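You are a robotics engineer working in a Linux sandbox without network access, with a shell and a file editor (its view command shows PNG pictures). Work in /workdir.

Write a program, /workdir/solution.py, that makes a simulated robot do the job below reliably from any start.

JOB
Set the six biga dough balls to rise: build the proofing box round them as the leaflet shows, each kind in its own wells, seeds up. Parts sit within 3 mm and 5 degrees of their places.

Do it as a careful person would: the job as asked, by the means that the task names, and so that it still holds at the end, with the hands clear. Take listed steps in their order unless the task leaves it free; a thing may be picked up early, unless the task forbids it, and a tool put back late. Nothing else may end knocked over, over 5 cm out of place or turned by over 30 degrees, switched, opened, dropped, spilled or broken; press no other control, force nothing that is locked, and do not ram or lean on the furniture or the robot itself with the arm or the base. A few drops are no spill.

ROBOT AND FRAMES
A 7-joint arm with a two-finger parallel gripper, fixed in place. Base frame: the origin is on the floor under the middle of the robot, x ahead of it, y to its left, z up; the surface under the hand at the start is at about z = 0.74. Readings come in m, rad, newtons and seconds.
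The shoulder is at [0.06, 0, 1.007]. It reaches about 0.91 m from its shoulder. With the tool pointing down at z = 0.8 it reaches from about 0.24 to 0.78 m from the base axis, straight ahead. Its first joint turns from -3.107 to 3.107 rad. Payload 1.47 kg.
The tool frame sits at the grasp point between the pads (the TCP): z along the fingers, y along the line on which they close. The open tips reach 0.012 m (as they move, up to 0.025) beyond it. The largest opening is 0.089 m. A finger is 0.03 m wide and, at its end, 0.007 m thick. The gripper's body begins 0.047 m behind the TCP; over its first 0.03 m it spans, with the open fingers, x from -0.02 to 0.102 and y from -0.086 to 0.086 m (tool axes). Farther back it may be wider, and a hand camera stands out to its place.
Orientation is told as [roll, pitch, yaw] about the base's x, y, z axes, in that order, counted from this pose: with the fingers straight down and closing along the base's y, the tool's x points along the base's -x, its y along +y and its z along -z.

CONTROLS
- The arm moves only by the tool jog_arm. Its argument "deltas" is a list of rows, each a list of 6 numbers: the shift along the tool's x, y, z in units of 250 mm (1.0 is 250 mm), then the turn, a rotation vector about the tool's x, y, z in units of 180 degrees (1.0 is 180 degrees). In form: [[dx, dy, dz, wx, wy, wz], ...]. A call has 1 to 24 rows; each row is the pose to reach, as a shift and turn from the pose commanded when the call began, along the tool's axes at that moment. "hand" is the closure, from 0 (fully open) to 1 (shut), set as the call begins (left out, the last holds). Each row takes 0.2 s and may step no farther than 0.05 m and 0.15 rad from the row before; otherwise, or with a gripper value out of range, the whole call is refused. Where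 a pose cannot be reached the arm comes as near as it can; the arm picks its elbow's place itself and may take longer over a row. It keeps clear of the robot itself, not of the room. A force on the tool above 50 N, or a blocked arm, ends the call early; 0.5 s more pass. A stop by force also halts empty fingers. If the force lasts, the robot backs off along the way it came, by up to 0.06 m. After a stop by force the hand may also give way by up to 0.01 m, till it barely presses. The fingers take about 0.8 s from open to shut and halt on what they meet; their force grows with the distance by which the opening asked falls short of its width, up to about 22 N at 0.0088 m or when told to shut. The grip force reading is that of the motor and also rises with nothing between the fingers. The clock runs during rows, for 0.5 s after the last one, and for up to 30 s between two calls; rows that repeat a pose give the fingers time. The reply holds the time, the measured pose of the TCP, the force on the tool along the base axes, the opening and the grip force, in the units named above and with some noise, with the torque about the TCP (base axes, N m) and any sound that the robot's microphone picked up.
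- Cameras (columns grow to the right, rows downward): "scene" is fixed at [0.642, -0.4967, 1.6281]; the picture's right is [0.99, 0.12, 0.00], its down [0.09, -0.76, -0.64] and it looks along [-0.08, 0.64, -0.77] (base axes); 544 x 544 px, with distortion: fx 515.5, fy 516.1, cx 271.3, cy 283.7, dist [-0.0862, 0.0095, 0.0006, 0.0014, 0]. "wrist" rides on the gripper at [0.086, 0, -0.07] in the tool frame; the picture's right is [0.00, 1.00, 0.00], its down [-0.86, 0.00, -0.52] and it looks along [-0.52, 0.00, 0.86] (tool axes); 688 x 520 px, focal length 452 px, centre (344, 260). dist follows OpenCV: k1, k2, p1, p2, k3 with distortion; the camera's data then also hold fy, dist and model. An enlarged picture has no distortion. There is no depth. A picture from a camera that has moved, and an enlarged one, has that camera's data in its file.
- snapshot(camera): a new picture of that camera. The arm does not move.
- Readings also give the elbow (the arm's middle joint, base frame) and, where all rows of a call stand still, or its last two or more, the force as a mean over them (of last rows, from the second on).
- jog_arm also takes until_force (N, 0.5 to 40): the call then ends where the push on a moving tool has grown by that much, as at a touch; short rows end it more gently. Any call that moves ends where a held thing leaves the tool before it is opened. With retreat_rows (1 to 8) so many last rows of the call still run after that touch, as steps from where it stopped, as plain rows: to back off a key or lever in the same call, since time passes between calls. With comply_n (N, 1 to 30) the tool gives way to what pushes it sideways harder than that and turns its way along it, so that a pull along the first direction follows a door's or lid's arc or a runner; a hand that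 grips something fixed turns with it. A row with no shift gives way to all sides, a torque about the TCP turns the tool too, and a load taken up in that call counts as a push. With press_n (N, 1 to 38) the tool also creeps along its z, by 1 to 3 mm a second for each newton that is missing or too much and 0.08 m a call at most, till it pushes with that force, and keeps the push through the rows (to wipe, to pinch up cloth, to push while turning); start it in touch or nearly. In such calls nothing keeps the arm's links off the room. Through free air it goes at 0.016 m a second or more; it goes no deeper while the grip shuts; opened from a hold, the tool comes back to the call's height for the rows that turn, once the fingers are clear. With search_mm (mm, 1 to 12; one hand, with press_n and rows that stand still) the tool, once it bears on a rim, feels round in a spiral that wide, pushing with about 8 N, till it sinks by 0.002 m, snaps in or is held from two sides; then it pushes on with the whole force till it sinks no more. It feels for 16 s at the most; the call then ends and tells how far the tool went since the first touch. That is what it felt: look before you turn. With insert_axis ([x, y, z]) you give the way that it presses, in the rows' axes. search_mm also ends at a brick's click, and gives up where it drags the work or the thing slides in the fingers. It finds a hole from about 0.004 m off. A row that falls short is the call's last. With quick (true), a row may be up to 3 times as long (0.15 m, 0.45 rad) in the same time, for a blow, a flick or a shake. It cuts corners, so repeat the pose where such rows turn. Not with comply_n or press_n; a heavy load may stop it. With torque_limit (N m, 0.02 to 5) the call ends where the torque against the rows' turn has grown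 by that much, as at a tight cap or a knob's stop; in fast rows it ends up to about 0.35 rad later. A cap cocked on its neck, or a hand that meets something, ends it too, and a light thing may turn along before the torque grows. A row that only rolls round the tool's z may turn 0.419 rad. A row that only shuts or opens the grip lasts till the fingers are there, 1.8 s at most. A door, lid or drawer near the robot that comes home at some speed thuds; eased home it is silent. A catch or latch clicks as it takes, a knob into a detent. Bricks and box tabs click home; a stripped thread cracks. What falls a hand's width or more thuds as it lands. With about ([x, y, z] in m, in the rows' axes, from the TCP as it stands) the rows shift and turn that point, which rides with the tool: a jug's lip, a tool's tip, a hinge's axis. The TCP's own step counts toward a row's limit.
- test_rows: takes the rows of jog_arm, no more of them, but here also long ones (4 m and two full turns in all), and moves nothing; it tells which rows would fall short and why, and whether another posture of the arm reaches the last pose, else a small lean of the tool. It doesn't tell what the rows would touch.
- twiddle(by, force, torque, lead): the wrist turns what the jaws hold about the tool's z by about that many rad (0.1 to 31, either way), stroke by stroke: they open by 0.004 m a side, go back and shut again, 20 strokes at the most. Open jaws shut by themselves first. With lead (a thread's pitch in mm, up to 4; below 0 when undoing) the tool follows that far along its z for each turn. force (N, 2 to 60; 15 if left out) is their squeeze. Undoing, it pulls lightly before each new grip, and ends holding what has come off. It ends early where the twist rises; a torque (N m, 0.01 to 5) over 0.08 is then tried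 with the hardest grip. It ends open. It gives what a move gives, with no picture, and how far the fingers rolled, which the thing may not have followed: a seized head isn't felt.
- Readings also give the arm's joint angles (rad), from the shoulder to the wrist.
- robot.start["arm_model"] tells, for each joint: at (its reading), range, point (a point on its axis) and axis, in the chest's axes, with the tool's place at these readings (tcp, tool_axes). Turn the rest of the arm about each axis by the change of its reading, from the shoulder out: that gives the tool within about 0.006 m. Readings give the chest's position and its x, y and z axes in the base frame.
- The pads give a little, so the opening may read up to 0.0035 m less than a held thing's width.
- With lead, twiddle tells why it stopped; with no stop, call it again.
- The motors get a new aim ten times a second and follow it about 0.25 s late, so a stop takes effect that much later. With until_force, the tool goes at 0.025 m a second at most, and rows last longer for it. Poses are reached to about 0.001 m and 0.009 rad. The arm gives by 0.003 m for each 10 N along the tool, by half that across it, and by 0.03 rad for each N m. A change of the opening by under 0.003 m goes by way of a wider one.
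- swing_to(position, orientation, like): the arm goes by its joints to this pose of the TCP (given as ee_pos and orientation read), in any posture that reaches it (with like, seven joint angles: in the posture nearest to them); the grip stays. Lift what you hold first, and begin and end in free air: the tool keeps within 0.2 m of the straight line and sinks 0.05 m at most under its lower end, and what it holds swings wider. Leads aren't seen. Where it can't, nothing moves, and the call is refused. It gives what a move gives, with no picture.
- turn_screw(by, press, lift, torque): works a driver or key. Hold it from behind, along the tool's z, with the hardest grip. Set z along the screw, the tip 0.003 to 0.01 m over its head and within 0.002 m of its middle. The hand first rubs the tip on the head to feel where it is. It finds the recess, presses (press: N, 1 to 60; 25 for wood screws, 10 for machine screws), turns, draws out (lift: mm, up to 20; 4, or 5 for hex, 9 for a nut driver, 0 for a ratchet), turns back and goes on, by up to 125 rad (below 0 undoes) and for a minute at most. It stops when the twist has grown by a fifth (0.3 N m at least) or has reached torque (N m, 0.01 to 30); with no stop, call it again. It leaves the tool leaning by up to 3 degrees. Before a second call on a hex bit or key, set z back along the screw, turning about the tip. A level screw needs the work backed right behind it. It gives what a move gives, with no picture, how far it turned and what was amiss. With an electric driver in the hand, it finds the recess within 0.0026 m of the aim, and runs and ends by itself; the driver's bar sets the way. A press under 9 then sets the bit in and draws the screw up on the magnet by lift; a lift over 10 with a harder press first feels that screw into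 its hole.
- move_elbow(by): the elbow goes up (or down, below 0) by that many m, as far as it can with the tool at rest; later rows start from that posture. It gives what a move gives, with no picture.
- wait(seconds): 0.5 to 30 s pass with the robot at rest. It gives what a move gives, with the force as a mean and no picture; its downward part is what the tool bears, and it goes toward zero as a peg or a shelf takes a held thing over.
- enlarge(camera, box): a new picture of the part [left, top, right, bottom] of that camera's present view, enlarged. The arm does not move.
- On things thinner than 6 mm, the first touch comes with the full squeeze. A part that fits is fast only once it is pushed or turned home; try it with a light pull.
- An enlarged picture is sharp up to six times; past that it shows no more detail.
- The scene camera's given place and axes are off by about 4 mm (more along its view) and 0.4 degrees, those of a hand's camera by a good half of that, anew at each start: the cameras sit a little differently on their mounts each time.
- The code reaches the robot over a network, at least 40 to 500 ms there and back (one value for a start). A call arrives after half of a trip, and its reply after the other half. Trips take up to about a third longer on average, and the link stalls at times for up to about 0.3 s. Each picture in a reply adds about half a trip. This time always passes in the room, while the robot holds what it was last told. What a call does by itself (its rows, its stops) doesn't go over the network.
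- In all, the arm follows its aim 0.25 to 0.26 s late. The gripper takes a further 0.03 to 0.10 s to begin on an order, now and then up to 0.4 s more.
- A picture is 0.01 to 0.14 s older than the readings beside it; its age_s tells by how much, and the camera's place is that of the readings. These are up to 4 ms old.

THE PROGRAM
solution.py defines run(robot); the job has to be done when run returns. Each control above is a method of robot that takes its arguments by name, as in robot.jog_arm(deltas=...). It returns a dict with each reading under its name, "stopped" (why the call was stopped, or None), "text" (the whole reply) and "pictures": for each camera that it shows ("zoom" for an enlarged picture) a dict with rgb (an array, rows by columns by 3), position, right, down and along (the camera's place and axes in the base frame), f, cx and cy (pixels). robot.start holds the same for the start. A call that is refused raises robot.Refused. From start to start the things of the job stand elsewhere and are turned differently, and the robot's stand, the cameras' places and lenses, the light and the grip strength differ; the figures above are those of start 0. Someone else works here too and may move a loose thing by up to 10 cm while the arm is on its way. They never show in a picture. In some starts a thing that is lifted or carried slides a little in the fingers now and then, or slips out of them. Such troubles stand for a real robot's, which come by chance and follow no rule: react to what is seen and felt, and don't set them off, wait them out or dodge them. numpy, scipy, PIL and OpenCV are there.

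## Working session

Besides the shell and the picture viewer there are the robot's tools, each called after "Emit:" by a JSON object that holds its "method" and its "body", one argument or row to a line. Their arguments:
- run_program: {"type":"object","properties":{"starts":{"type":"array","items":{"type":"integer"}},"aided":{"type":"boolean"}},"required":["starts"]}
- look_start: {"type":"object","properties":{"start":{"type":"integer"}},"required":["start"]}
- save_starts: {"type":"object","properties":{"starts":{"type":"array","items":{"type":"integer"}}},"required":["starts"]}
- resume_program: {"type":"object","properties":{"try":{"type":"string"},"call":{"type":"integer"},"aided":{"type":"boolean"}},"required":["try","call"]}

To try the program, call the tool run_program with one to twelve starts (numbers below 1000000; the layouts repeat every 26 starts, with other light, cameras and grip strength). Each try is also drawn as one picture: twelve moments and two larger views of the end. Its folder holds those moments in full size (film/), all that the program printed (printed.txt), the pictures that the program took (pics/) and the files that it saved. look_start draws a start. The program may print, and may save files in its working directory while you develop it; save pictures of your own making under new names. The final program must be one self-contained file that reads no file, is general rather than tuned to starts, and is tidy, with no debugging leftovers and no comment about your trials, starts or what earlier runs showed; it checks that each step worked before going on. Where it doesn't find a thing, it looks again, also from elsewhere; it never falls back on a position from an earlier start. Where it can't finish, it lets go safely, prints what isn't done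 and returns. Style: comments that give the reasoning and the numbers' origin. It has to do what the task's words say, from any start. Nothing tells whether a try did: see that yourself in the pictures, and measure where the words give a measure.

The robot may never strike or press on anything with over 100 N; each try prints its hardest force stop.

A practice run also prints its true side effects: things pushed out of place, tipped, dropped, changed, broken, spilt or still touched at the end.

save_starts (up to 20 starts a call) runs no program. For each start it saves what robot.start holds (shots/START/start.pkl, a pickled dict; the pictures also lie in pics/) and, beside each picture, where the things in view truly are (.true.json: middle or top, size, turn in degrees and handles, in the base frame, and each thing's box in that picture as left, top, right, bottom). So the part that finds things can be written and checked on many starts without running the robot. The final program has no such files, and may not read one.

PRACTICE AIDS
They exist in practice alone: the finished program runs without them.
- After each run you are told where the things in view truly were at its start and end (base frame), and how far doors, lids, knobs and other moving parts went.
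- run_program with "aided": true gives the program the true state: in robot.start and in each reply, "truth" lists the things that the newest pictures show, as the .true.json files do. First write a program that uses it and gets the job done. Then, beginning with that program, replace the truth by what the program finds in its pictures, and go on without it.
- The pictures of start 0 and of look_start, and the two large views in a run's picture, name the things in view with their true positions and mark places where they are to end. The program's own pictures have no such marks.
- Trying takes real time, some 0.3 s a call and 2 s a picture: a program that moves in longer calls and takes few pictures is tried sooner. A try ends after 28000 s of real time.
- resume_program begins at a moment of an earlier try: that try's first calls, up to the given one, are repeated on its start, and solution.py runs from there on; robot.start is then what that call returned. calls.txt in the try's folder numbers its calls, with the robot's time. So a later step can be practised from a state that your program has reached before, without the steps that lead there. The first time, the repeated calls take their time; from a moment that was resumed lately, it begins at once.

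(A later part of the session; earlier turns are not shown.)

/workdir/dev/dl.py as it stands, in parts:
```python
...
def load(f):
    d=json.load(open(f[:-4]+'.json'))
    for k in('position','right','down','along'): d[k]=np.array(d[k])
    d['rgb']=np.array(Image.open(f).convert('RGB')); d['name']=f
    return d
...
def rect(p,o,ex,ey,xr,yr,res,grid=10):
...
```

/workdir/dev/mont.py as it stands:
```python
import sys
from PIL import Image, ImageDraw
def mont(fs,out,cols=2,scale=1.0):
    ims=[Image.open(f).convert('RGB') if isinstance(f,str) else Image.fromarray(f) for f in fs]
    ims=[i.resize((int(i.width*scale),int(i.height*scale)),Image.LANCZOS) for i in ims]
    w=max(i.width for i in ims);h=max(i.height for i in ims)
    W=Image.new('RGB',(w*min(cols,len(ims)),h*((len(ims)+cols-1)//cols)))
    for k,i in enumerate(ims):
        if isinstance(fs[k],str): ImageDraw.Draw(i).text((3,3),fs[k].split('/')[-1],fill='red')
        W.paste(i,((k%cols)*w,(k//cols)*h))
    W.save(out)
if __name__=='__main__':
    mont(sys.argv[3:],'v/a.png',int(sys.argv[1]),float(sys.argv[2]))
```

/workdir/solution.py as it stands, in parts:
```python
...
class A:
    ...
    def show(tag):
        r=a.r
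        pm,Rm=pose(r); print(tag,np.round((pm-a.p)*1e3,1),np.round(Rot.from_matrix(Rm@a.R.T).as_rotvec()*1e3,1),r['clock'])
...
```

```bash
cd /workdir; cut -c1-160 runs/006_start0/printed.txt | grep -v "chest\|force\|moment\|elbow"; ls runs/006_start0/pics/*png | xargs -n1 basename | tr '\n' ' '
```

```text
clock: 3.8
ee_pos: [0.5595, -0.0505, 1.1504]
orientation: [0.756, 0.002, -2.962]
finger_gap: 0.0888
joint angles: [0.377, 0.021, -0.143, 1.667, -0.752, 1.524, 0.12]
0 0.0888 [0.5595, -0.05, 1.1501] [0.756, 0.0, -2.96]
1 0.0 [0.5595, -0.05, 1.1501] [0.756, 0.0, -2.96]
clock: 11.5
ee_pos: [0.5599, -0.0503, 1.1506]
orientation: [0.0, -0.754, -1.387]
finger_gap: 0.0
joint angles: [0.356, 0.019, -0.12, 1.667, -0.752, 1.522, -1.454]
0 0.0885 [0.56, -0.0505, 1.1501] [-0.002, -0.754, -1.387]
0.45 0.0484 [0.56, -0.0506, 1.1501] [-0.002, -0.754, -1.387]
1 0.0001 [0.56, -0.0506, 1.1501] [-0.002, -0.754, -1.387]
[0.503, -0.003, 0.07, 2.094, -0.005, 1.049, -0.267]
swing [-0.1  0.  -0.2] [-3.5 -0.9  0. ] 21.9
wait [ 0.2 -0.1  0. ] [-3.5 -0.9  0. ] 23.7
ax0 1 [-0.1 -0.1  0. ] [-2.  -2.2 -0. ] 24.7
ax0 1 [-0.4 -0.1  0. ] [-3.5 -0.9  0. ] 25.7
ax0 1 [-0.2  0.4  0.1] [-3.5 -0.9  0. ] 26.7
ax0 1 [-0.5  0.1  0.1] [-2.  -2.2 -0. ] 27.6
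ax0 1 [0.4 0.4 0.2] [-2.  -2.2 -0. ] 28.6
ax0 1 [-0.   0.4  0.2] [-2.  -2.2 -0. ] 29.5
ax0 -1 [0.4 0.5 0.2] [-2.  -2.2 -0. ] 30.4
ax0 -1 [-0.4  0.1  0. ] [-2.  -2.2 -0. ] 31.4
ax0 -1 [0.1 0.1 0.1] [-2.  -2.2 -0. ] 32.4
ax0 -1 [0.3 0.1 0.1] [-2.  -2.2 -0. ] 33.4
ax0 -1 [-0.4  0.2  0. ] [-2.  -2.2 -0. ] 34.4
ax0 -1 [-0.1  0.2 -0.1] [-2.  -2.2 -0. ] 35.3
ax1 1 [-0.2 -0.1 -0.1] [-2.  -2.2 -0. ] 36.3
ax1 1 [ 0.8  0.5 -0.1] [-3.5 -0.9  0. ] 37.2
ax1 1 [ 0.5 -0.3  0. ] [-2.  -2.2 -0. ] 38.2
ax1 1 [0.1 0.5 0.1] [-2.  -2.2 -0. ] 39.1
ax1 1 [ 0.2 -0.   0.1] [-2.  -2.2 -0. ] 40.1
ax1 1 [ 0.2 -0.2  0.1] [-2.  -2.2 -0. ] 41.1
ax1 -1 [ 0.2 -0.   0.1] [-2.  -2.2 -0. ] 42.1
ax1 -1 [0.2 0.4 0.1] [-2.  -2.2 -0. ] 43.0
ax1 -1 [ 0.4 -0.5  0. ] [-2.  -2.2 -0. ] 44.0
ax1 -1 [-0.6 -0.2  0. ] [-2.  -2.2 -0. ] 45.0
ax1 -1 [-0.6  0.1  0. ] [-2.  -2.2 -0. ] 46.0
ax1 -1 [-0.6  0.4  0. ] [-2.  -2.2 -0. ] 46.9
ax2 1 [-0.6  0.4 -0.3] [-2.  -2.2 -0. ] 47.9
ax2 1 [-0.8  0.4  0.8] [-2.  -2.2 -0. ] 48.9
ax2 1 [-0.8  0.3  0.3] [-2.  -2.2 -0. ] 49.9
ax2 1 [-0.8  0.3  0.1] [-2.  -2.2 -0. ] 50.8
ax2 1 [-0.8  0.3 -0.3] [-2.  -2.2 -0. ] 51.8
ax2 1 [0.3 0.5 0.5] [-2.  -2.2 -0. ] 52.7
ax2 -1 [ 0.1  0.5 -0.6] [-3.5 -0.9  0. ] 53.7
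ax2 -1 [ 0.1  0.5 -0.1] [-2.  -2.2 -0. ] 54.6
ax2 -1 [0.2 0.5 0.1] [-2.  -2.2 -0. ] 55.6
ax2 -1 [0.2 0.5 0.4] [-2.  -2.2 -0. ] 56.5
ax2 -1 [0.2 0.5 0.7] [-2.  -2.2 -0. ] 57.5
ax2 -1 [-0.7  0.1  0. ] [-2.  -2.2 -0. ] 58.5
yaw 1 [-0.6  0.1  0. ] [-2.  -2.2 -1.5] 59.4
yaw 1 [-0.7  0.1  0. ] [-2.  -2.2 -3. ] 60.4
yaw 1 [-0.7  0.1  0. ] [-2.  -2.2 -4.5] 61.4
yaw 1 [ 0.5 -1.   0. ] [-3.5 -0.9  3. ] 62.4
yaw 1 [ 0.4 -0.8  0. ] [-2.  -2.3  1.5] 63.4
yaw 1 [ 0.5 -0.8  0. ] [-2.  -2.3 -0. ] 64.3
yaw -1 [ 0.4 -0.8  0. ] [-2.  -2.3  1.5] 65.3
yaw -1 [ 0.4 -0.8  0. ] [-2.  -2.3  3. ] 66.2
yaw -1 [ 0.4 -0.8  0. ] [-2.  -2.3  4.5] 67.3
yaw -1 [-0.9  0.4  0. ] [-2.  -2.2  6. ] 68.2
yaw -1 [ 0.1  0.2 -0.1] [-3.5 -0.9 -1.5] 69.2
yaw -1 [0.1 0.3 0. ] [-2.  -2.2 -0. ] 70.1
down [0.4 0.5 0.4] [-2.  -2.2 -0. ] 71.1
down [ 0.7 -0.7  0.1] [-2.  -2.2 -0. ] 72.1
down [-0.5 -0.4 -0.7] [-3.5 -0.9  0. ] 73.1
down [ 0.2 -0.5 -0.8] [-2.  -2.2 -0. ] 74.1
down [ 0.2 -0.3 -0.4] [-3.5 -0.9  0. ] 75.1
down [ 0.3 -0.3  0. ] [-2.  -2.2 -0. ] 76.0
down [ 0.4 -0.2 -0.6] [-3.5 -0.9  0. ] 77.0
down [ 0.  -0.4 -0.6] [-3.5 -0.9  0. ] 78.0
wait [ 0.2 -0.2 -0.3] [-2.  -2.2 -0. ] 80.7
000_scene.png 000_wrist.png 003_zoom.png 005_zoom.png 006_wrist.png 008_zoom.png 009_zoom.png 010_wrist.png 014_zoom.png 015_zoom.png 016_wrist.png 018_zoom.png 019_zoom.png 020_wrist.png 023_zoom.png 024_zoom.png 025_wrist.png 
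```

```bash
cd /workdir; python3 - <<'E'
import sys; sys.path.insert(0,'dev')
from dl import *; from mont import mont
P='runs/006_start0/pics/'
R0=np.diag([-1.,1,-1])
out=[]
for fs,p,o,ax in [(('003','005','009'),[0.5595,-0.05,1.1501],[0.756,0,-2.96],0),(('014','015','019','024'),[0.56,-0.0505,1.1501],[-0.002,-0.754,-1.387],1)]:
    R=Rot.from_euler('xyz',o).as_matrix()@R0
    for i,f in enumerate(fs):
        im=load(P+f+'_zoom.png')
        if i==0: out.append(rect(im,p,R[:,ax],-R[:,2],(-130,130),(-40,220),0.48,20))
        else: out.append(rect(im,p,R[:,ax],-R[:,2],(-65,65),(-40,90),0.24,10))
mont(out[:2]+out[3:],'v/a.png',3)
E
```

```text
(no output)
```

View /workdir/v/a.png

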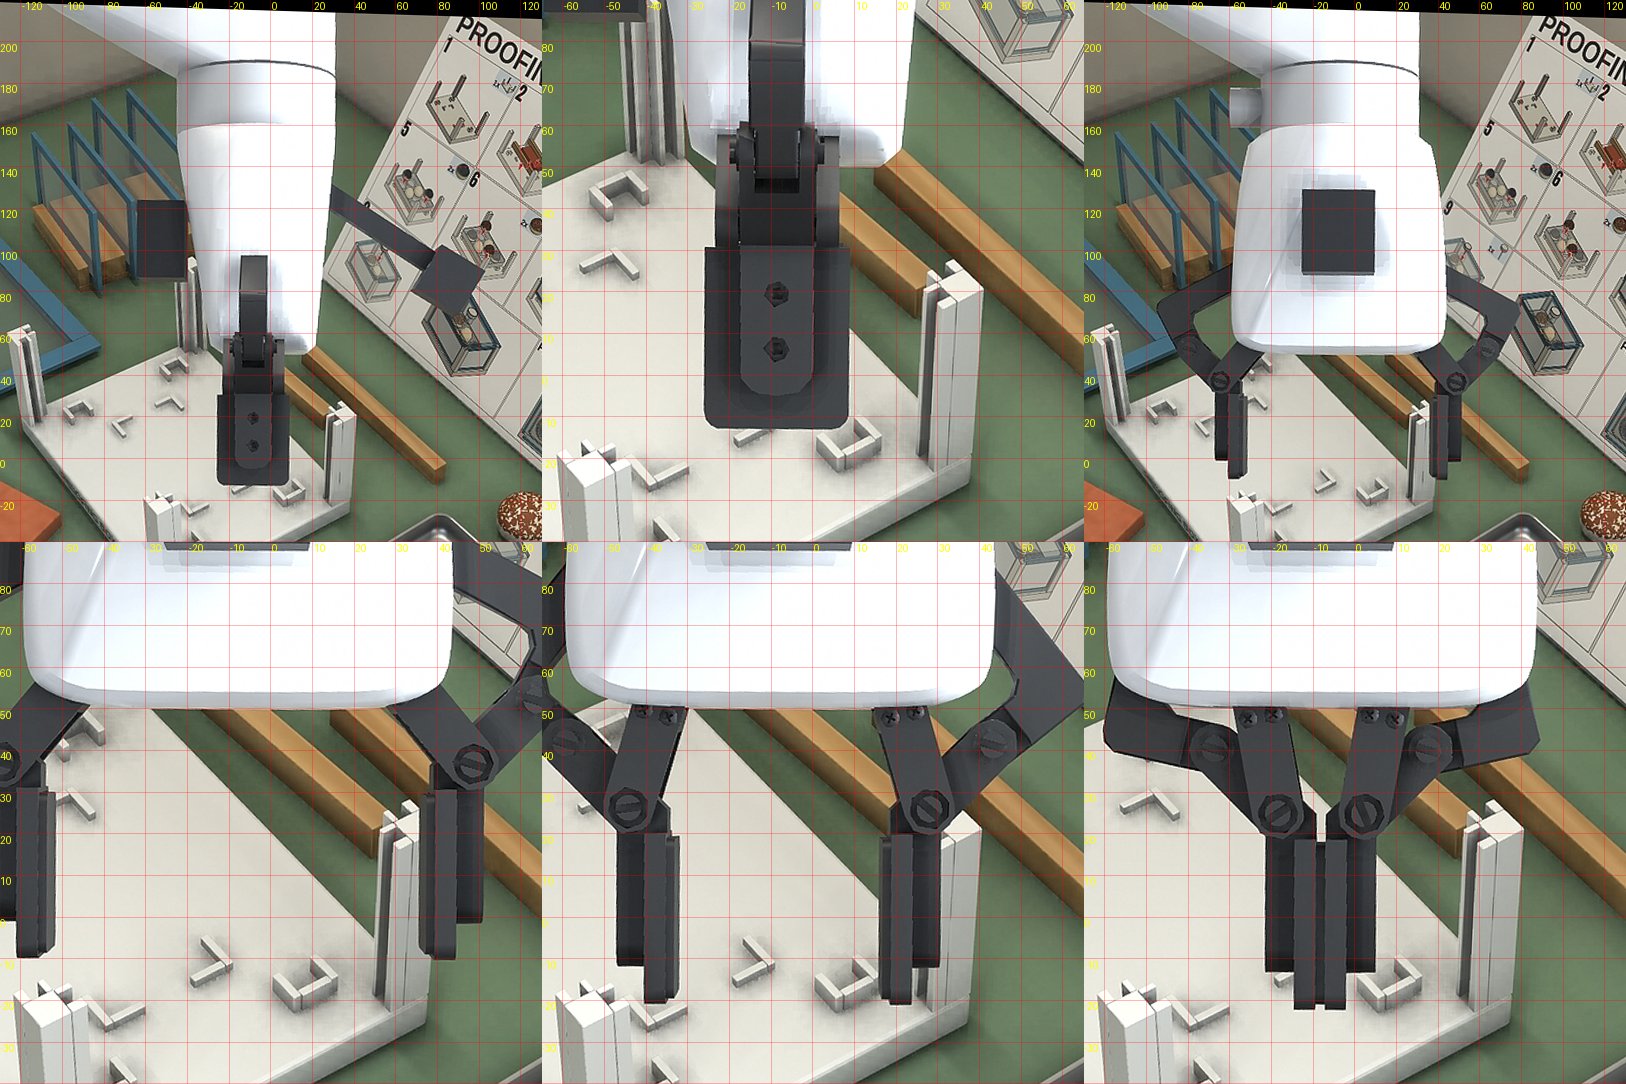

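```bash
cd /workdir; mkdir -p dev/src; cat > dev/src/10_geom.py <<'E'
import itertools

import cv2
import numpy as np
from scipy.spatial import ConvexHull
from scipy.spatial.transform import Rotation

MM = 1e-3
DEG = np.pi / 180
UP = np.array([0.0, 0.0, 1.0])
TABLE = 0.74                              # height of the table, from the robot's data sheet
FINGERS_DOWN = np.diag([-1.0, 1.0, -1.0])  # the tool's axes at orientation [0, 0, 0]


class Trouble(Exception):
    """A step did not work; the message says what was seen or felt."""


# --------------------------------------------------------------------------------------
# Poses are 4 x 4 matrices
# --------------------------------------------------------------------------------------

def turn(vector):
    return cv2.Rodrigues(np.asarray(vector, float))[0]


def turn_vector(matrix):
    return Rotation.from_matrix(matrix[:3, :3]).as_rotvec()


def pose(position=(0, 0, 0), axes=np.eye(3)):
    result = np.eye(4)
    result[:3, :3], result[:3, 3] = axes, position
    return result


def level(x, y, z, yaw=0.0):
    return pose((x, y, z), turn(UP * yaw))


def inverse(p):
    return pose(-p[:3, :3].T @ p[:3, 3], p[:3, :3].T)


def apply(p, points):
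    return np.asarray(points) @ p[:3, :3].T + p[:3, 3]


def shifted(p, by):
    return pose(p[:3, 3] + by, p[:3, :3])


def raised(p, by):
    return shifted(p, UP * by)


def at_height(p, z):
    return raised(p, z - p[2, 3])


def wrap(angle, period=2 * np.pi):
    return (angle + period / 2) % period - period / 2


def yaw_of(p):
    """Heading of a pose, taken from its y axis, which stays level when a tool is pitched."""
    return np.arctan2(-p[0, 1], p[1, 1])


def tilt_of(p):
    return np.arccos(np.clip(p[2, 2], -1, 1))


def distance(a, b):
    return np.linalg.norm(a[:3, 3] - b[:3, 3])


def tool_axes(yaw, pitch=0.0):
    """Fingers down, camera looking towards yaw. Pitch raises the camera over the fingers."""
    return turn(UP * yaw) @ turn((0, pitch, 0)) @ FINGERS_DOWN


def unit(v):
    return v / np.maximum(np.linalg.norm(v, axis=-1, keepdims=True), 1e-12)


E
cat > dev/src/20_arm.py <<'E'
# --------------------------------------------------------------------------------------
# The arm
# --------------------------------------------------------------------------------------

FULL_GAP = 0.0888


def tip_depth(gap):
    """How far the finger tips stand beyond the TCP. The fingers swing on links, so the
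    depth follows a circle through 12 mm (open) and 25 mm (nearly shut)."""
    return 0.0253 - 0.053 + np.sqrt(0.053 ** 2 - (gap / 2 - 0.0093) ** 2)


def tool_pose(reading):
    angles = Rotation.from_euler("xyz", reading["orientation"])
    return pose(reading["ee_pos"], angles.as_matrix() @ FINGERS_DOWN)


class Arm:
    """Moves the tool to poses given in the base frame."""

    def __init__(self, robot):
        self.robot = robot
        self.reading = robot.start
        self.aim = self.tool               # the pose last commanded; jog rows count from it
        model = robot.start["arm_model"]
        chest = pose(robot.start["chest position"], np.transpose(robot.start["chest axes"]))
        self.rest = np.array(model["at"])
        self.rest_tool = pose(apply(chest, model["tcp"]), self.tool[:3, :3])
        self.pivots = apply(chest, model["point"])
        self.axes = unit(np.array(model["axis"]) @ chest[:3, :3].T)
        self.limits = np.array(model["range"])

    @property
    def tool(self):
        return tool_pose(self.reading)

    @property
    def gap(self):
        return self.reading["finger_gap"]

    @property
    def joints(self):
        return np.array(self.reading["joint angles"])

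    def bearing(self, point):
        """Direction and distance of a point from the shoulder, seen from above."""
        d = np.asarray(point)[:2] - self.pivots[0, :2]
        return np.arctan2(d[1], d[0]), np.hypot(*d)

    def forward(self, joints):
        """The tool's pose and the 6 x 7 Jacobian at these joint angles."""
        link, axes, pivots = np.eye(4), np.empty((7, 3)), np.empty((7, 3))
        for k, change in enumerate(joints - self.rest):
            axes[k], pivots[k] = link[:3, :3] @ self.axes[k], apply(link, self.pivots[k])
            r = turn(self.axes[k] * change)
            link = link @ pose(self.pivots[k] - r @ self.pivots[k], r)
        tool = link @ self.rest_tool
        return tool, np.vstack([np.cross(axes, tool[:3, 3] - pivots).T, axes.T])

    def posture(self, goal):
        """Joint angles for a pose with the elbow straight up, or None.

        Poses near the stretched arm (joint 4), the straight wrist (joint 6) or a joint's
        end count as out of reach, as small corrections are not possible there."""
        heading, _ = self.bearing(goal[:3, 3] - 0.25 * goal[:3, 2])
        q = np.array([heading, 0.4, 0, 1.6, 0, 1.2, wrap(heading - yaw_of(goal) - np.pi)])
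        free = [0, 1, 3, 4, 5, 6]
        for _ in range(20):
            tool, jacobian = self.forward(q)
            error = np.r_[goal[:3, 3] - tool[:3, 3], turn_vector(goal @ inverse(tool))]
            if np.abs(error).max() < 3e-4:
                q[6] = wrap(q[6])
                inside = (q > self.limits[:, 0] + 0.2) & (q < self.limits[:, 1] - 0.2)
                return q if inside.all() and q[3] > 0.6 and q[5] > 0.3 else None
            j = jacobian[:, free]
            step = np.linalg.solve(j.T @ j + 1e-5 * np.eye(6), j.T @ error)
            q[free] += step * min(1, 0.5 / np.abs(step).max())
        return None

    def jog(self, poses, **options):
        """Runs through the poses; returns why the robot stopped early, or None."""
        for first in range(0, len(poses), 20):
            part = poses[first:first + 20]
            local = [inverse(self.aim) @ p for p in part]
            rows = [np.r_[p[:3, 3] / 0.25, turn_vector(p) / np.pi].tolist() for p in local]
            self.reading = self.robot.jog_arm(deltas=rows, **options)
            self.aim = part[-1]
            # After a stop, or a row that fell short, the robot aims at where it stands.
            miss = inverse(self.aim) @ self.tool
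            astray = np.linalg.norm(miss[:3, 3]) > 4 * MM or np.linalg.norm(turn_vector(miss)) > 0.02
            if self.reading["stopped"] or astray:
                self.aim = self.tool
                return self.reading["stopped"] or "the arm fell short"
        return None

    def line(self, goal, step=0.04, spin=None):
        """Poses along the straight way to the goal, eased at both ends.

        spin is the turn about the vertical, where the short way round is not wanted."""
        start = self.aim
        spin = wrap(yaw_of(goal) - yaw_of(start)) if spin is None else spin
        lean = turn_vector(turn(-UP * spin) @ goal[:3, :3] @ start[:3, :3].T)
        rows = max(distance(start, goal) / step, (abs(spin) + np.linalg.norm(lean)) / 0.14)
        speeds = np.ones(max(int(np.ceil(rows)), 1))
        if len(speeds) > 2:
            speeds = np.r_[0.5, speeds[1:], 0.5]
        return [pose(start[:3, 3] + s * (goal[:3, 3] - start[:3, 3]),
                     turn(UP * spin * s) @ turn(lean * s) @ start[:3, :3])
                for s in np.cumsum(speeds) / speeds.sum()]

    def move(self, goal, step=0.04, spin=None, **options):
        """A move through free air. The last row is repeated so that the arm is at rest."""
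        stop = self.jog(self.line(goal, step, spin) + [goal], **options)
        if stop:
            raise Trouble(f"a move ended early ({stop})")

    def spin_to(self, goal):
        """The turn about the vertical that keeps the last joint inside its range."""
        q = self.posture(goal)
        if q is None:
            raise Trouble("a pose is out of reach")
        short = wrap(yaw_of(goal) - yaw_of(self.aim))
        swept = self.bearing(goal[:3, 3])[0] - self.bearing(self.aim[:3, 3])[0]
        wanted = swept - (q[6] - self.joints[6])
        return wanted + wrap(short - wanted)

    def swing(self, goal):
        """A move by the joints, which also brings the elbow back up."""
        q = self.posture(goal)
        if q is None:
            raise Trouble("a pose is out of reach")
        angles = Rotation.from_matrix(goal[:3, :3] @ FINGERS_DOWN).as_euler("xyz")
        self.reading = self.robot.swing_to(position=goal[:3, 3].tolist(),
                                           orientation=angles.tolist(), like=q.tolist())
        self.aim = goal
        if self.reading["stopped"] or distance(self.tool, goal) > 4 * MM:
            self.aim = self.tool
            raise Trouble(f"a swing ended early ({self.reading['stopped']})")

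    def set_gap(self, gap):
        self.jog([self.aim], hand=float(np.clip(1 - gap / FULL_GAP, 0, 1)))


E
cat > dev/src/30_shapes.py <<'E'
# --------------------------------------------------------------------------------------
# Shapes
# --------------------------------------------------------------------------------------

def along(a, b, spacing):
    """Evenly spaced points between a and b, half a space in from the ends."""
    count = max(int(round(np.linalg.norm(b - a) / spacing)), 1)
    return a + ((np.arange(count) + 0.5) / count)[:, None] * (b - a)


class Solid:
    """A convex body, with points along its edges from which its outline is chosen."""

    def __init__(self, corners):
        self.corners = np.asarray(corners, float)
        hull = ConvexHull(self.corners)
        self.faces = self.corners[hull.simplices]
        self.planes = np.unique(hull.equations.round(7), axis=0)
        self.middle = self.corners.mean(0)
        self.radius = np.linalg.norm(self.corners - self.middle, axis=1).max()
        rows = []
        for face, neighbours in enumerate(hull.neighbors):
            for k, other in enumerate(neighbours):
                n1, n2 = hull.equations[[face, other], :3]
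                if other > face and n1 @ n2 < 0.99999:
                    a, b = np.delete(self.faces[face], k, axis=0)
                    rows += [(p, unit(b - a), n1, n2) for p in along(a, b, 1.5 * MM)]
        self.edges = np.array(rows)

    def outline(self, eye):
        """Rows of (point, tangent, outward direction) on the outline seen from eye."""
        point, tangent, n1, n2 = self.edges.transpose(1, 0, 2)
        sight = eye - point
        rim = (np.sum(n1 * sight, 1) > 0) != (np.sum(n2 * sight, 1) > 0)
        return np.stack([point, tangent, n1 + n2], 1)[rim]

    def entry(self, eye, points):
        """Where the rays from eye to the points enter: 1 at the point, inf for a miss."""
        rays, result = points - eye, np.full(len(points), np.inf)
        near = np.linalg.norm(np.cross(unit(rays), self.middle - eye), axis=1) < self.radius
        height = self.planes[:, :3] @ eye + self.planes[:, 3]
        rate = rays[near] @ self.planes[:, :3].T
        t = -height / np.where(np.abs(rate) < 1e-12, 1e-12, rate)
        enter = np.where(rate <= -1e-12, t, 0).max(1)
        leave = np.where(rate > -1e-12, t, np.inf).min(1)
        result[near] = np.where(enter < leave, enter, np.inf)
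        return result

    def surface(self, spacing):
        """Points all over the surface."""
        points = []
        for a, b, c in self.faces:
            n = int(max(np.linalg.norm([b - a, c - a, c - b], axis=1)) / spacing) + 1
            i, j = np.triu_indices(n + 1)
            points.append(a + np.outer(i / n, b - a) + np.outer(1 - j / n, c - a))
        points = np.vstack(points)
        return points[np.unique((points / spacing).round(), axis=0, return_index=True)[1]]


def block(x, y, z):
    """A box from three (low, high) pairs in mm."""
    return Solid(np.array(list(itertools.product(x, y, z))) * MM)


def lathe(profile, sides=32):
    """A round body from (radius, height) pairs in mm."""
    angles = np.arange(sides) * 2 * np.pi / sides
    return Solid([(r * np.cos(a) * MM, r * np.sin(a) * MM, z * MM)
                  for r, z in profile for a in angles])


def marked(corners, z, sign=1, closed=True):
    """Edge points of a level polygon (mm). With sign 1 the polygon's left side, its inside
    when it runs anticlockwise, is the brighter one."""
    corners = np.array([(x, y, z) for x, y in corners]) * MM
    ends = np.roll(corners, -1, 0) if closed else corners[1:]
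    return np.array([(p, unit(b - a), sign * np.cross(unit(b - a), UP))
                     for a, b in zip(corners, ends) for p in along(a, b, 1.5 * MM)])


def rectangle(x, y):
    (x0, x1), (y0, y1) = sorted(x), sorted(y)
    return [(x0, y0), (x1, y0), (x1, y1), (x0, y1)]


def circle(radius, x=0.0, y=0.0, sides=48):
    angles = np.arange(sides) * 2 * np.pi / sides
    return np.c_[x + radius * np.cos(angles), y + radius * np.sin(angles)]


class Shape:
    """What a part looks like and how much room it takes.

    solids give its outline; marks are further edges on it; colour is the mix of R, G and B
    that is higher on the part than beside it (None: any change of colour is an edge)."""

    def __init__(self, solids, colour, marks=(), outlined=True):
        self.solids, self.outlined = solids, outlined
        self.colour = None if colour is None else np.array(colour, np.float32)
        self.marks = np.vstack(marks) if len(marks) else np.zeros((0, 3, 3))
        self.corners = np.vstack([s.corners for s in solids])
        self.cloud = np.vstack([s.surface(3 * MM) for s in solids])

    def entry(self, eye, points):
        return np.min([s.entry(eye, points) for s in self.solids], axis=0)

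    def edges(self, eye):
        """The edges that can be seen from eye (given in the part's own frame)."""
        rows = self.marks
        if self.outlined:
            outline = np.vstack([s.outline(eye) for s in self.solids])
            point, tangent, outward = outline.transpose(1, 0, 2)
            side = unit(np.cross(tangent, point - eye))
            side *= np.sign(np.sum(side * outward, 1))[:, None]
            # An outline counts only where the part does not go on beside it.
            alone = np.isinf(np.minimum(self.entry(eye, point + 0.3 * MM * side),
                                        self.entry(eye, point + 1.5 * MM * side)))
            rows = np.vstack([rows, np.stack([point, tangent, side], 1)[alone]])
        reach = np.linalg.norm(rows[:, 0] - eye, axis=1)
        return rows[(1 - self.entry(eye, rows[:, 0])) * reach < 1.0 * MM]


E
cat > dev/src/40_parts.py <<'E'
# Sizes in mm, measured on the parts with the hand's camera. Each part's origin is the
# middle of its underside, with x along its length.
CORNERS = ((1, 1), (-1, 1), (-1, -1), (1, -1))
PLATE_TOP, POST_TOP = 14.0, 118.0


def mirrored(x, y):
    """A rectangle of the first quadrant, repeated in all four."""
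    return [(sx * np.array(x), sy * np.array(y)) for sx, sy in CORNERS]


def make_base():
    """Plate and posts. Each post has two slots between thin lips."""
    tops = (mirrored((109.5, 123), (79.5, 93))
            + mirrored((102.5, 109.5), (79.5, 82.3)) + mirrored((102.5, 109.5), (88.7, 93))
            + mirrored((109.5, 112.3), (72.5, 79.5)) + mirrored((118.7, 123), (72.5, 79.5)))
    solids = [block((-123, 123), (-93, 93), (0, PLATE_TOP))]
    solids += [block(x, y, (PLATE_TOP, POST_TOP)) for x, y in tops]
    rim = [(102.5, 93), (102.5, 88.7), (109.5, 88.7), (109.5, 82.3), (102.5, 82.3),
           (102.5, 79.5), (109.5, 79.5), (109.5, 72.5), (112.3, 72.5), (112.3, 79.5),
           (118.7, 79.5), (118.7, 72.5), (123, 72.5), (123, 93)]
    marks = [marked(np.array(rim) * (sx, sy), POST_TOP, sx * sy) for sx, sy in CORNERS]
    marks.append(marked(rectangle((-123, 123), (-93, 93)), PLATE_TOP))
    return Shape(solids, (0.5, 0, 0.5), marks, outlined=False)


BASE = make_base()

E
cat > dev/src/50_vision.py <<'E'
# --------------------------------------------------------------------------------------
# Pictures, and fitting shapes to them
# --------------------------------------------------------------------------------------

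def hand_boxes(gap):
    """The hand as (low corner, high corner) boxes in the tool frame, in m."""
    g, tip = gap / 2 / MM, tip_depth(gap) / MM
    spread = 52 + 34 * gap / FULL_GAP
    boxes = []
    for s in (1, -1):
        boxes += [((-16, 16), (s * g, s * (g + 7.5)), (tip - 41, tip)),             # pad
                  ((-9, 9), (s * g, s * (g + 14.5)), (tip - 41, tip - 8.5)),        # its back
                  ((-14, 14), (s * g, s * (g + 19)), (tip - 56, tip - 40)),         # knuckle
                  ((-10, 10), (s * g, s * (g + 36)), (-60, tip - 52))]              # link
    boxes += [((-10, 10), (-spread, spread), (-95, tip - 59)),                      # outer links
              ((-28, 28), (-53, 53), (-100, -47)), ((-42, 42), (-55, 55), (-290, -100)),
              ((28, 112), (-15, 15), (-128, -66)),                                  # camera
              ((-56, -28), (-18, 18), (-124, -83))]                                 # rear box
    return np.sort(np.array(boxes, float), axis=2).transpose(0, 2, 1) * MM


class Lens:
    """The correction from a camera's reported pose to its true one."""

    def __init__(self):
        self.fix = np.eye(4)


class View:
    """One picture, with the camera's pose and the hand's at that moment."""

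    def __init__(self, reading, camera, lens):
        picture = reading["pictures"][camera]
        self.lens, self.tool, self.gap = lens, tool_pose(reading), reading["finger_gap"]
        self.rgb = cv2.GaussianBlur(picture["rgb"].astype(np.float32), (0, 0), 0.6)
        axes = np.column_stack([picture["right"], picture["down"], picture["along"]])
        self.reported = pose(picture["position"], Rotation.from_matrix(axes).as_matrix())
        self.focal = np.array([picture["f"], picture.get("fy", picture["f"])])
        self.centre = np.array([picture["cx"], picture["cy"]]) - 0.5
        self.size = np.array(self.rgb.shape[1::-1])
        self.free = np.ones(self.rgb.shape[:2], np.uint8)
        for low, high in hand_boxes(self.gap)[:8]:
            corners = list(itertools.product(*zip(low - 1.5 * MM, high + 1.5 * MM)))
            pixels, depth = self.project(apply(self.tool, corners))
            if depth.min() > 0:
                cv2.fillConvexPoly(self.free, cv2.convexHull(pixels.astype(np.int32)), 0)

    @property
    def camera(self):
        return self.reported @ self.lens.fix

    @property
    def eye(self):
        return self.camera[:3, 3]

    def project(self, points):
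        local = apply(inverse(self.camera), points)
        depth = local[..., 2]
        return self.centre + self.focal * local[..., :2] / np.maximum(depth, 1e-3)[..., None], depth

    def on_level(self, pixels, z):
        """The points at height z that the pixels show."""
        flat = (np.asarray(pixels, float) - self.centre) / self.focal
        rays = np.concatenate([flat, np.ones_like(flat[..., :1])], -1) @ self.camera[:3, :3].T
        return self.eye + rays * ((z - self.eye[2]) / rays[..., 2:])

    def shows(self, points, border=3):
        """Which points lie in the picture and not behind a finger."""
        pixels, depth = self.project(points)
        good = (depth > 0.02) & ((pixels > border) & (pixels < self.size - 1 - border)).all(-1)
        u, v = pixels[good].round().astype(int).T
        good[good] = self.free[v, u] > 0
        return good


def sample(image, pixels):
    pixels = pixels.astype(np.float32)
    return cv2.remap(image, pixels[..., 0], pixels[..., 1], cv2.INTER_LINEAR,
                     borderMode=cv2.BORDER_REPLICATE)


def visible_edges(view, shape, where, hiding):
    """The shape's edge points that the view shows; hiding lists (shape, pose) in the way."""
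    rows = shape.edges(apply(inverse(where), view.eye))
    rows = rows[view.shows(apply(where, rows[:, 0]))]
    rows = rows[::len(rows) // 700 + 1]
    for other, place in hiding:
        if len(rows):
            back = inverse(place)
            rows = rows[other.entry(apply(back, view.eye), apply(back @ where, rows[:, 0])) > 0.995]
    return rows


def find_edges(view, shape, where, rows, window):
    """Looks across each expected edge, within window pixels, for the steepest step.

    Returns the pixels found, the outward normals and the steps' strengths (0 for none)."""
    points = apply(where, rows[:, 0])
    pixels = view.project(points)[0]
    tangent, outward = (view.project(points + 1e-4 * rows[:, k] @ where[:3, :3].T)[0] - pixels
                        for k in (1, 2))
    tangent = unit(tangent)
    normal = tangent[:, ::-1] * (1, -1)
    normal *= np.where(np.sum(normal * outward, 1) < 0, -1, 1)[:, None]
    offsets = np.arange(-window - 1, window + 1.01, 0.5)
    across = pixels[:, None] + offsets[:, None] * normal[:, None]
    profile = sum(sample(view.rgb, across + k * tangent[:, None]) for k in (-1.2, 0, 1.2)) / 3
    fall = profile[:, :-2] - profile[:, 2:]
    fall = np.linalg.norm(fall, axis=2) if shape.colour is None else fall @ shape.colour
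    left, middle, right = fall[:, :-2], fall[:, 1:-1], fall[:, 2:]
    offsets = offsets[2:-2]
    peaks = np.where((middle >= left) & (middle > right), np.maximum(middle, 0), 0)
    best = np.argmax(peaks * np.exp(-0.7 * (offsets / window) ** 2), axis=1)
    index = np.arange(len(rows)), best
    bend = np.minimum(left[index] - 2 * middle[index] + right[index], -1e-6)
    found = offsets[best] + 0.5 * np.clip(0.5 * (left[index] - right[index]) / bend, -0.5, 0.5)
    return pixels + found[:, None] * normal, normal, peaks[index]


FLAT = np.array([1, 1, 0, 0, 0, 1.0])     # a thing on a level surface shifts and turns only
WEAKEST_EDGE = 2.5                        # grey levels per pixel; the grain stays below it


class Fit:
    """A pose fitted to pictures. support is the share of the expected edges that was found
    within a pixel or so of its place, count how many edge points were in view."""

    def __init__(self, where, support, count):
        self.where, self.support, self.count = where, support, count


def fit(shape, where, views, slack, windows=(6, 4, 2.5, 2, 2), hiding=(), frame=None,
        lens_slack=None):
    """Moves a shape until its edges lie on those in the views.

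    slack holds how far it may be from the first guess, as three shifts (m) and three turns
    (rad) along the axes of frame; a 0 holds that direction. With lens_slack the camera's
    mounting is fitted too."""
    frame = pose(where[:3, 3]) if frame is None else frame
    slack = np.r_[slack, np.zeros(6) if lens_slack is None else lens_slack]
    free, lens = slack > 0, views[0].lens
    first, first_fix, state = where, lens.fix, np.zeros(12)
    support = count = 0
    for number, window in enumerate(windows):
        if number % 2 == 0:
            edges = [visible_edges(view, shape, where, hiding) for view in views]
        matches = [(view, rows[:, 0]) + find_edges(view, shape, where, rows, window)
                   for view, rows in zip(views, edges) if len(rows)]
        if not matches:
            return Fit(first, 0.0, 0)
        strength = np.concatenate([m[4] for m in matches])
        weight = (strength > WEAKEST_EDGE) * np.minimum(strength / (np.median(strength) + 1), 1)
        for cut in (window, window * 0.7, max(window * 0.5, 1.2)):
            errors, jacobians = [], []
            for view, local, pixels, normal, _ in matches:
                points = apply(where, local)
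                seen = apply(inverse(view.camera), points)
                errors.append(np.sum(normal * (pixels - view.project(points)[0]), 1))
                pull = normal * view.focal / seen[:, 2:]
                pull = np.c_[pull, -np.sum(pull * seen[:, :2], 1) / seen[:, 2]]
                in_frame = pull @ view.camera[:3, :3].T @ frame[:3, :3]
                lever = apply(inverse(frame), points) - state[:3]
                jacobians.append(np.c_[in_frame, np.cross(lever, in_frame),
                                       -pull, -np.cross(seen, pull)])
            error, jacobian = np.concatenate(errors), np.vstack(jacobians)[:, free]
            # Neighbouring edge points share their errors, so each counts for little.
            w = 0.3 * weight * np.maximum(1 - (error / cut) ** 2, 0) ** 2
            prior = 1 / slack[free] ** 2
            state[free] += np.linalg.solve(jacobian.T @ (w[:, None] * jacobian) + np.diag(prior),
                                           jacobian.T @ (w * error) - prior * state[free])
            where = frame @ pose(state[:3], turn(state[3:6])) @ inverse(frame) @ first
            lens.fix = first_fix @ pose(state[6:9], turn(state[9:]))
        support, count = np.mean((np.abs(error) < 1.2) & (weight > 0)), len(error)
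    return Fit(where, support, count)


E
cat > dev/build.py <<'E'
import glob,sys
def build(extra=(),out='/workdir/solution.py',skip=()):
    fs=[f for f in sorted(glob.glob('/workdir/dev/src/*.py')) if not any(s in f for s in skip)]
    open(out,'w').write(''.join(open(f).read() for f in fs+list(extra)).rstrip('\n')+'\n')
if __name__=='__main__':
    build(sys.argv[1:]); build((),'/workdir/dev/S.py')
E
cat >> dev/dl.py <<'E'
import S
from mont import mont
MOUNT=None
def view(f,lens,gap=0.0888):
    p=load(f) if isinstance(f,str) else f
    C=S.pose(p['position'],Rot.from_matrix(np.c_[p['right'],p['down'],p['along']]).as_matrix())
    M=S.pose([0.0853,-0.0002,-0.0707],Rot.from_matrix(np.c_[[-0.0016,1,-0.0005],[-0.8562,-0.0016,-0.5166],[-0.5166,-0.0005,0.8562]]).as_matrix())
    T=C@S.inverse(M)
    r={'pictures':{'w':p},'ee_pos':T[:3,3],'orientation':Rot.from_matrix(T[:3,:3]@S.FINGERS_DOWN).as_euler('xyz'),'finger_gap':gap}
    v=S.View(r,'w',lens); v.raw=p['rgb']; v.name=p.get('name'); return v
def draw(v,items,scale=1,crop=None,hiding=()):
    im=np.clip(getattr(v,'raw',v.rgb),0,255).astype(np.uint8).copy()
    im[v.free==0]=im[v.free==0]//2+np.array([0,0,60],np.uint8)
    im=cv2.resize(im,None,fx=scale,fy=scale,interpolation=cv2.INTER_CUBIC)
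    allp=[]
    for sh,w in items:
        rows=S.visible_edges(v,sh,w,hiding)
        if not len(rows): continue
        px=(v.project(S.apply(w,rows[:,0]))[0]+0.5)*scale-0.5; allp.append(px)
        for u,vv in px: im[int(round(vv)),int(round(u))]=(255,0,255)
    if crop and allp:
        a=np.vstack(allp); lo=np.maximum(a.min(0)-crop,0).astype(int); hi=(a.max(0)+crop).astype(int); im=im[lo[1]:hi[1],lo[0]:hi[0]]
    return im
def vrect(v,W,xr,yr,res,grid=10,axes=(0,1)):
    C=v.camera; p={'position':C[:3,3],'right':C[:3,0],'down':C[:3,1],'along':C[:3,2],'f':v.focal[0],'cx':v.centre[0]+.5,'cy':v.centre[1]+.5,'rgb':v.raw}
    return rect(p,W[:3,3],W[:3,axes[0]],W[:3,axes[1]],xr,yr,res,grid)
E
python3 dev/build.py; cat > dev/t1.py <<'E'
from dl import *; from S import *
import time
L=Lens()
fs=['runs/004_start0/pics/%s_wrist.png'%n for n in('003','006','008')]+['runs/005_start0/pics/%s_wrist.png'%n for n in('003','010','018','021')]
vs=[view(f,L) for f in fs]
W=level(.426,.299,.74,-45*DEG)
t=time.time()
f=fit(BASE,W,vs,[.01,.01,.01,0,0,.05],windows=(8,8,6,4,3,2,2,2),lens_slack=[.003]*3+[.006]*3)
print(time.time()-t,f.where[:3,3],yaw_of(f.where)/DEG,f.support,f.count,L.fix[:3,3]*1e3,turn_vector(L.fix)*1e3)
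zs=[view('runs/005_start0/pics/%s_zoom.png'%n,L) for n in('004','005','011','013')]
for v in vs:
    g=fit(BASE,f.where,[v],[.01,.01,.01,0,0,.05],windows=(2,2,2)); print(((g.where-f.where)[:3,3]*1e3).round(2),round((yaw_of(g.where)-yaw_of(f.where))*1e3,2),g.support)
for v in zs:
    g=fit(BASE,f.where,[v],[.01,.01,0,0,0,0],windows=(8,5,3)); print(((g.where-f.where)[:3,3]*1e3).round(2),g.support)
mont([draw(vs[0],[(BASE,f.where)],2,20),draw(zs[0],[(BASE,f.where)],1)],'v/a.png')
pickle.dump((L.fix,f.where),open('dev/cal0.pkl','wb'))
E
python3 dev/t1.py
```

```text
0.7189831733703613 [0.42701202 0.29908017 0.74429026] -45.00299316197616 0.6796251301631377 2881 [-2.71164422 -1.63685588  2.95408776] [2.4214359  3.0323791  1.83864235]
[-0.05 -0.22 -0.33] -0.27 0.6615384615384615
[-0.07 -0.   -0.15] -0.62 0.68
[ 0.06  0.29 -0.17] 0.36 0.6333333333333333
[ 0.02 -0.07 -0.2 ] -0.02 0.639686684073107
[ 0.1  -0.07  0.04] 0.12 0.7668810289389068
[-0.01 -0.06  0.27] 0.11 0.6292428198433421
[-0.22  0.15  0.47] 0.17 0.6759776536312849
[-0.2   0.12  0.  ] 0.09210526315789473
[0.11 0.11 0.  ] 0.013157894736842105
[-0.43 -0.83  0.  ] 0.16455696202531644
[0. 0. 0.] 0.0
```

View /workdir/v/a.png

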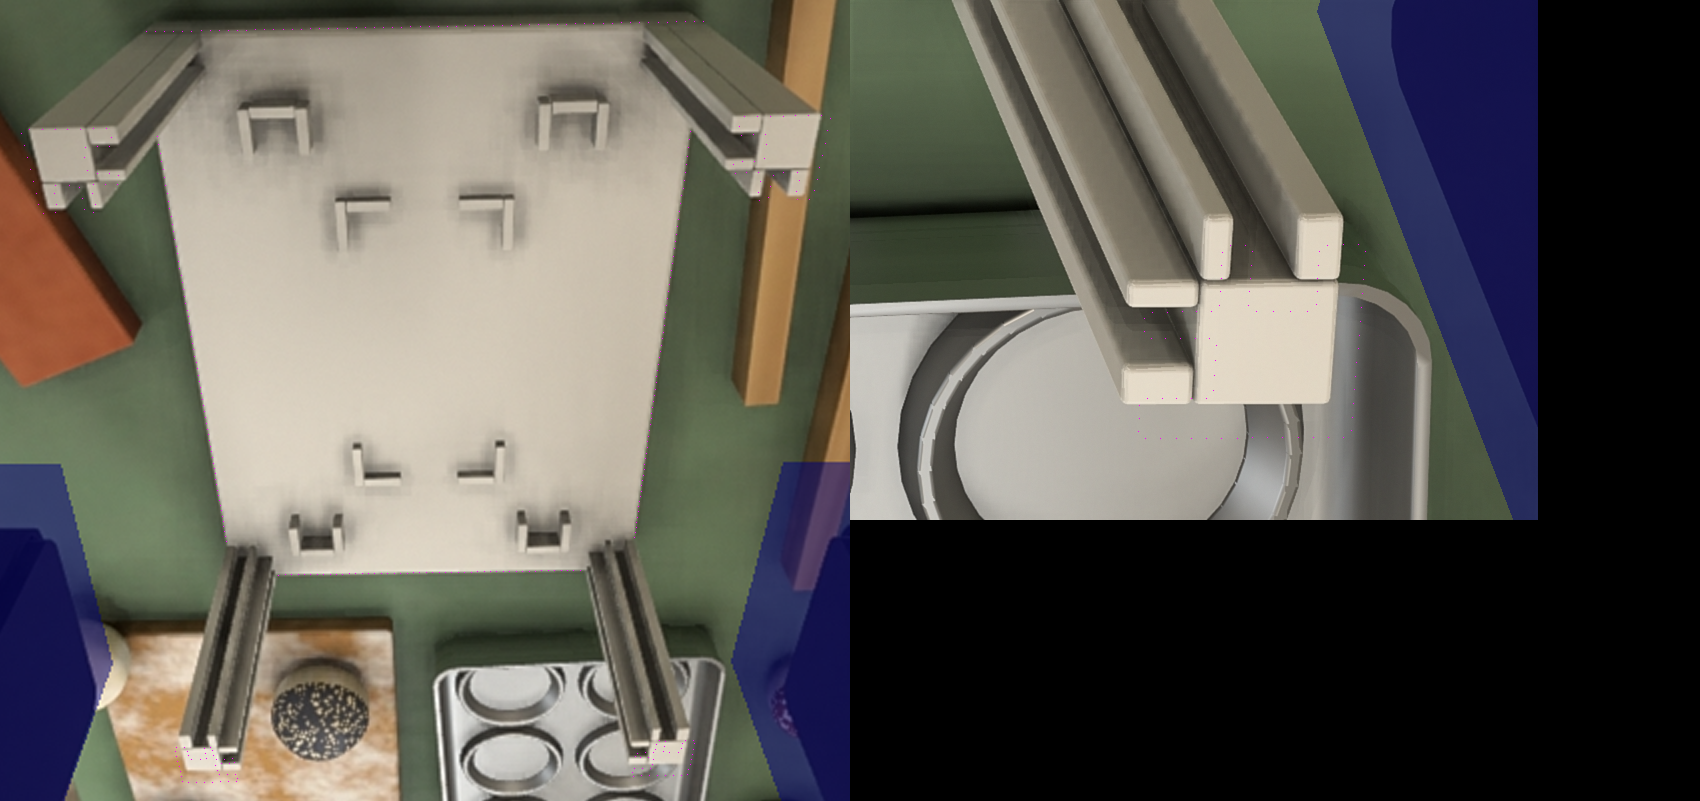

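```bash
cd /workdir; sed -i 's/PLATE_TOP, POST_TOP = 14.0, 118.0/PLATE_TOP, POST_TOP = 18.0, 118.0/' dev/src/40_parts.py; python3 dev/build.py; python3 dev/t1.py
```

```text
0.7237586975097656 [0.42704653 0.2990171  0.74029776] -44.91742593183525 0.9868055555555556 2880 [-3.25053362 -2.70581403  2.48320759] [-0.47372243  4.6395658   0.62163901]
[ 0.06 -0.22 -0.36] 0.12 0.9948586118251928
[-0.02 -0.03 -0.1 ] 0.12 0.9743589743589743
[ 0.06  0.24 -0.21] 0.48 0.9923076923076923
[-0.01 -0.03 -0.18] -0.0 0.984375
[ 0.05 -0.07  0.07] 0.07 0.9983922829581994
[ 0.   -0.06  0.17] 0.02 0.9947916666666666
[-0.19  0.16  0.35] 0.78 1.0
[-0.55  0.03  0.  ] 0.9473684210526315
[0.21 0.22 0.  ] 0.9473684210526315
[-0.2   0.05  0.  ] 0.8987341772151899
[0. 0. 0.] 0.0
```

View /workdir/v/a.png

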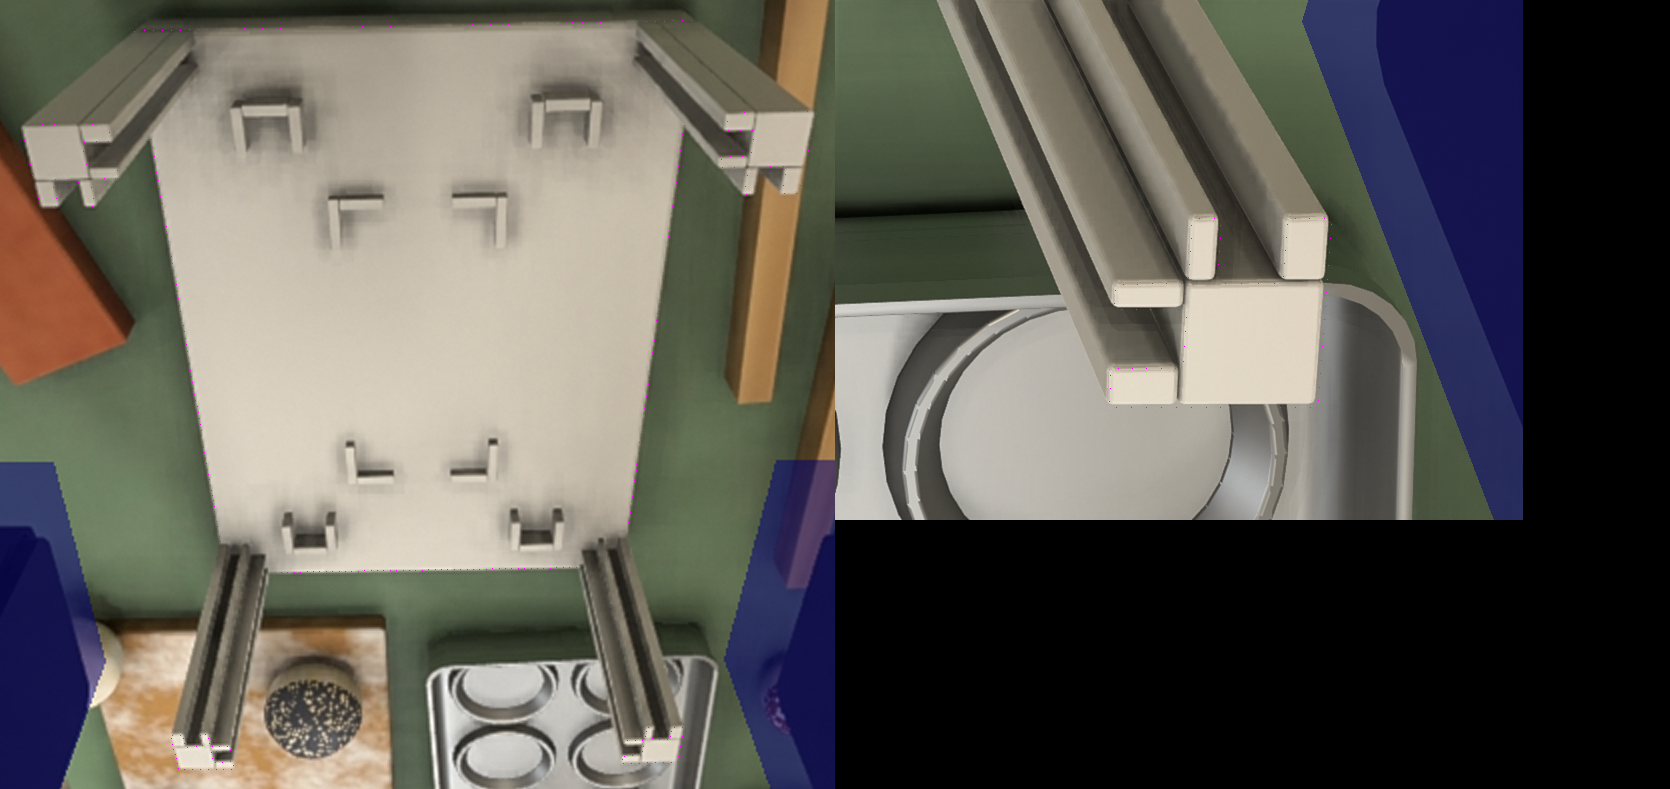

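```bash
cd /workdir; cat > dev/t2.py <<'E'
from dl import *; from S import *
L=Lens(); L.fix,W=pickle.load(open('dev/cal0.pkl','rb'))
V=lambda n:view('runs/005_start0/pics/%s.png'%n,L)
vs=[view('runs/004_start0/pics/%s_wrist.png'%n,L) for n in('003','006','008')]+[V(n+'_wrist') for n in('003','010','018','021')]
dummy=[block((0,1),(0,1),(-50,-49))]
def zfit(marks,W,vs,col=(.33,.33,.33),win=(3,3,2,2)):
    sh=Shape(dummy,col,marks,outlined=False)
    f=fit(sh,W,vs,[.003,.003,.01,0,0,.02],windows=win,frame=W); return ((inverse(W)@f.where)[:3,3]*1e3).round(2),round(f.support,2),f.where
print('U',zfit([marked(rectangle(x,y),28) for x,y in mirrored((85,101),(59.8,63.8))+mirrored((85,101),(40.2,44.2))],W,vs)[:2])
print('L',zfit([marked(rectangle(x,y),23) for x,y in mirrored((45,65),(28,32))],W,vs)[:2])
out=[vrect(V('006_zoom'),raised(W,.028),(35,110),(0,75),0.14,5),vrect(V('006_zoom'),raised(W,.023),(35,110),(0,75),0.14,5)]
P=level(.6825,.154,.74,-42*DEG)
out+=[vrect(V('066_zoom'),raised(P,.024),(-110,-20),(-10,80),0.17,5),vrect(V('065_wrist'),raised(P,.003),(-110,110),(-110,110),0.42,10)]
D=level(.1645,.449,.74,-44*DEG)
out+=[vrect(V('028_wrist'),raised(D,.012),(-135,135),(-135,135),0.5,10),vrect(V('042_zoom'),raised(D,.037),(-25,25),(-25,25),0.095,5)]
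mont(out,'v/a.png',3)
E
python3 dev/t2.py
```

```text
U (array([ 0.13, -1.18, -1.72]), np.float64(0.48))
L (array([0.08, 0.03, 1.51]), np.float64(0.96))
```

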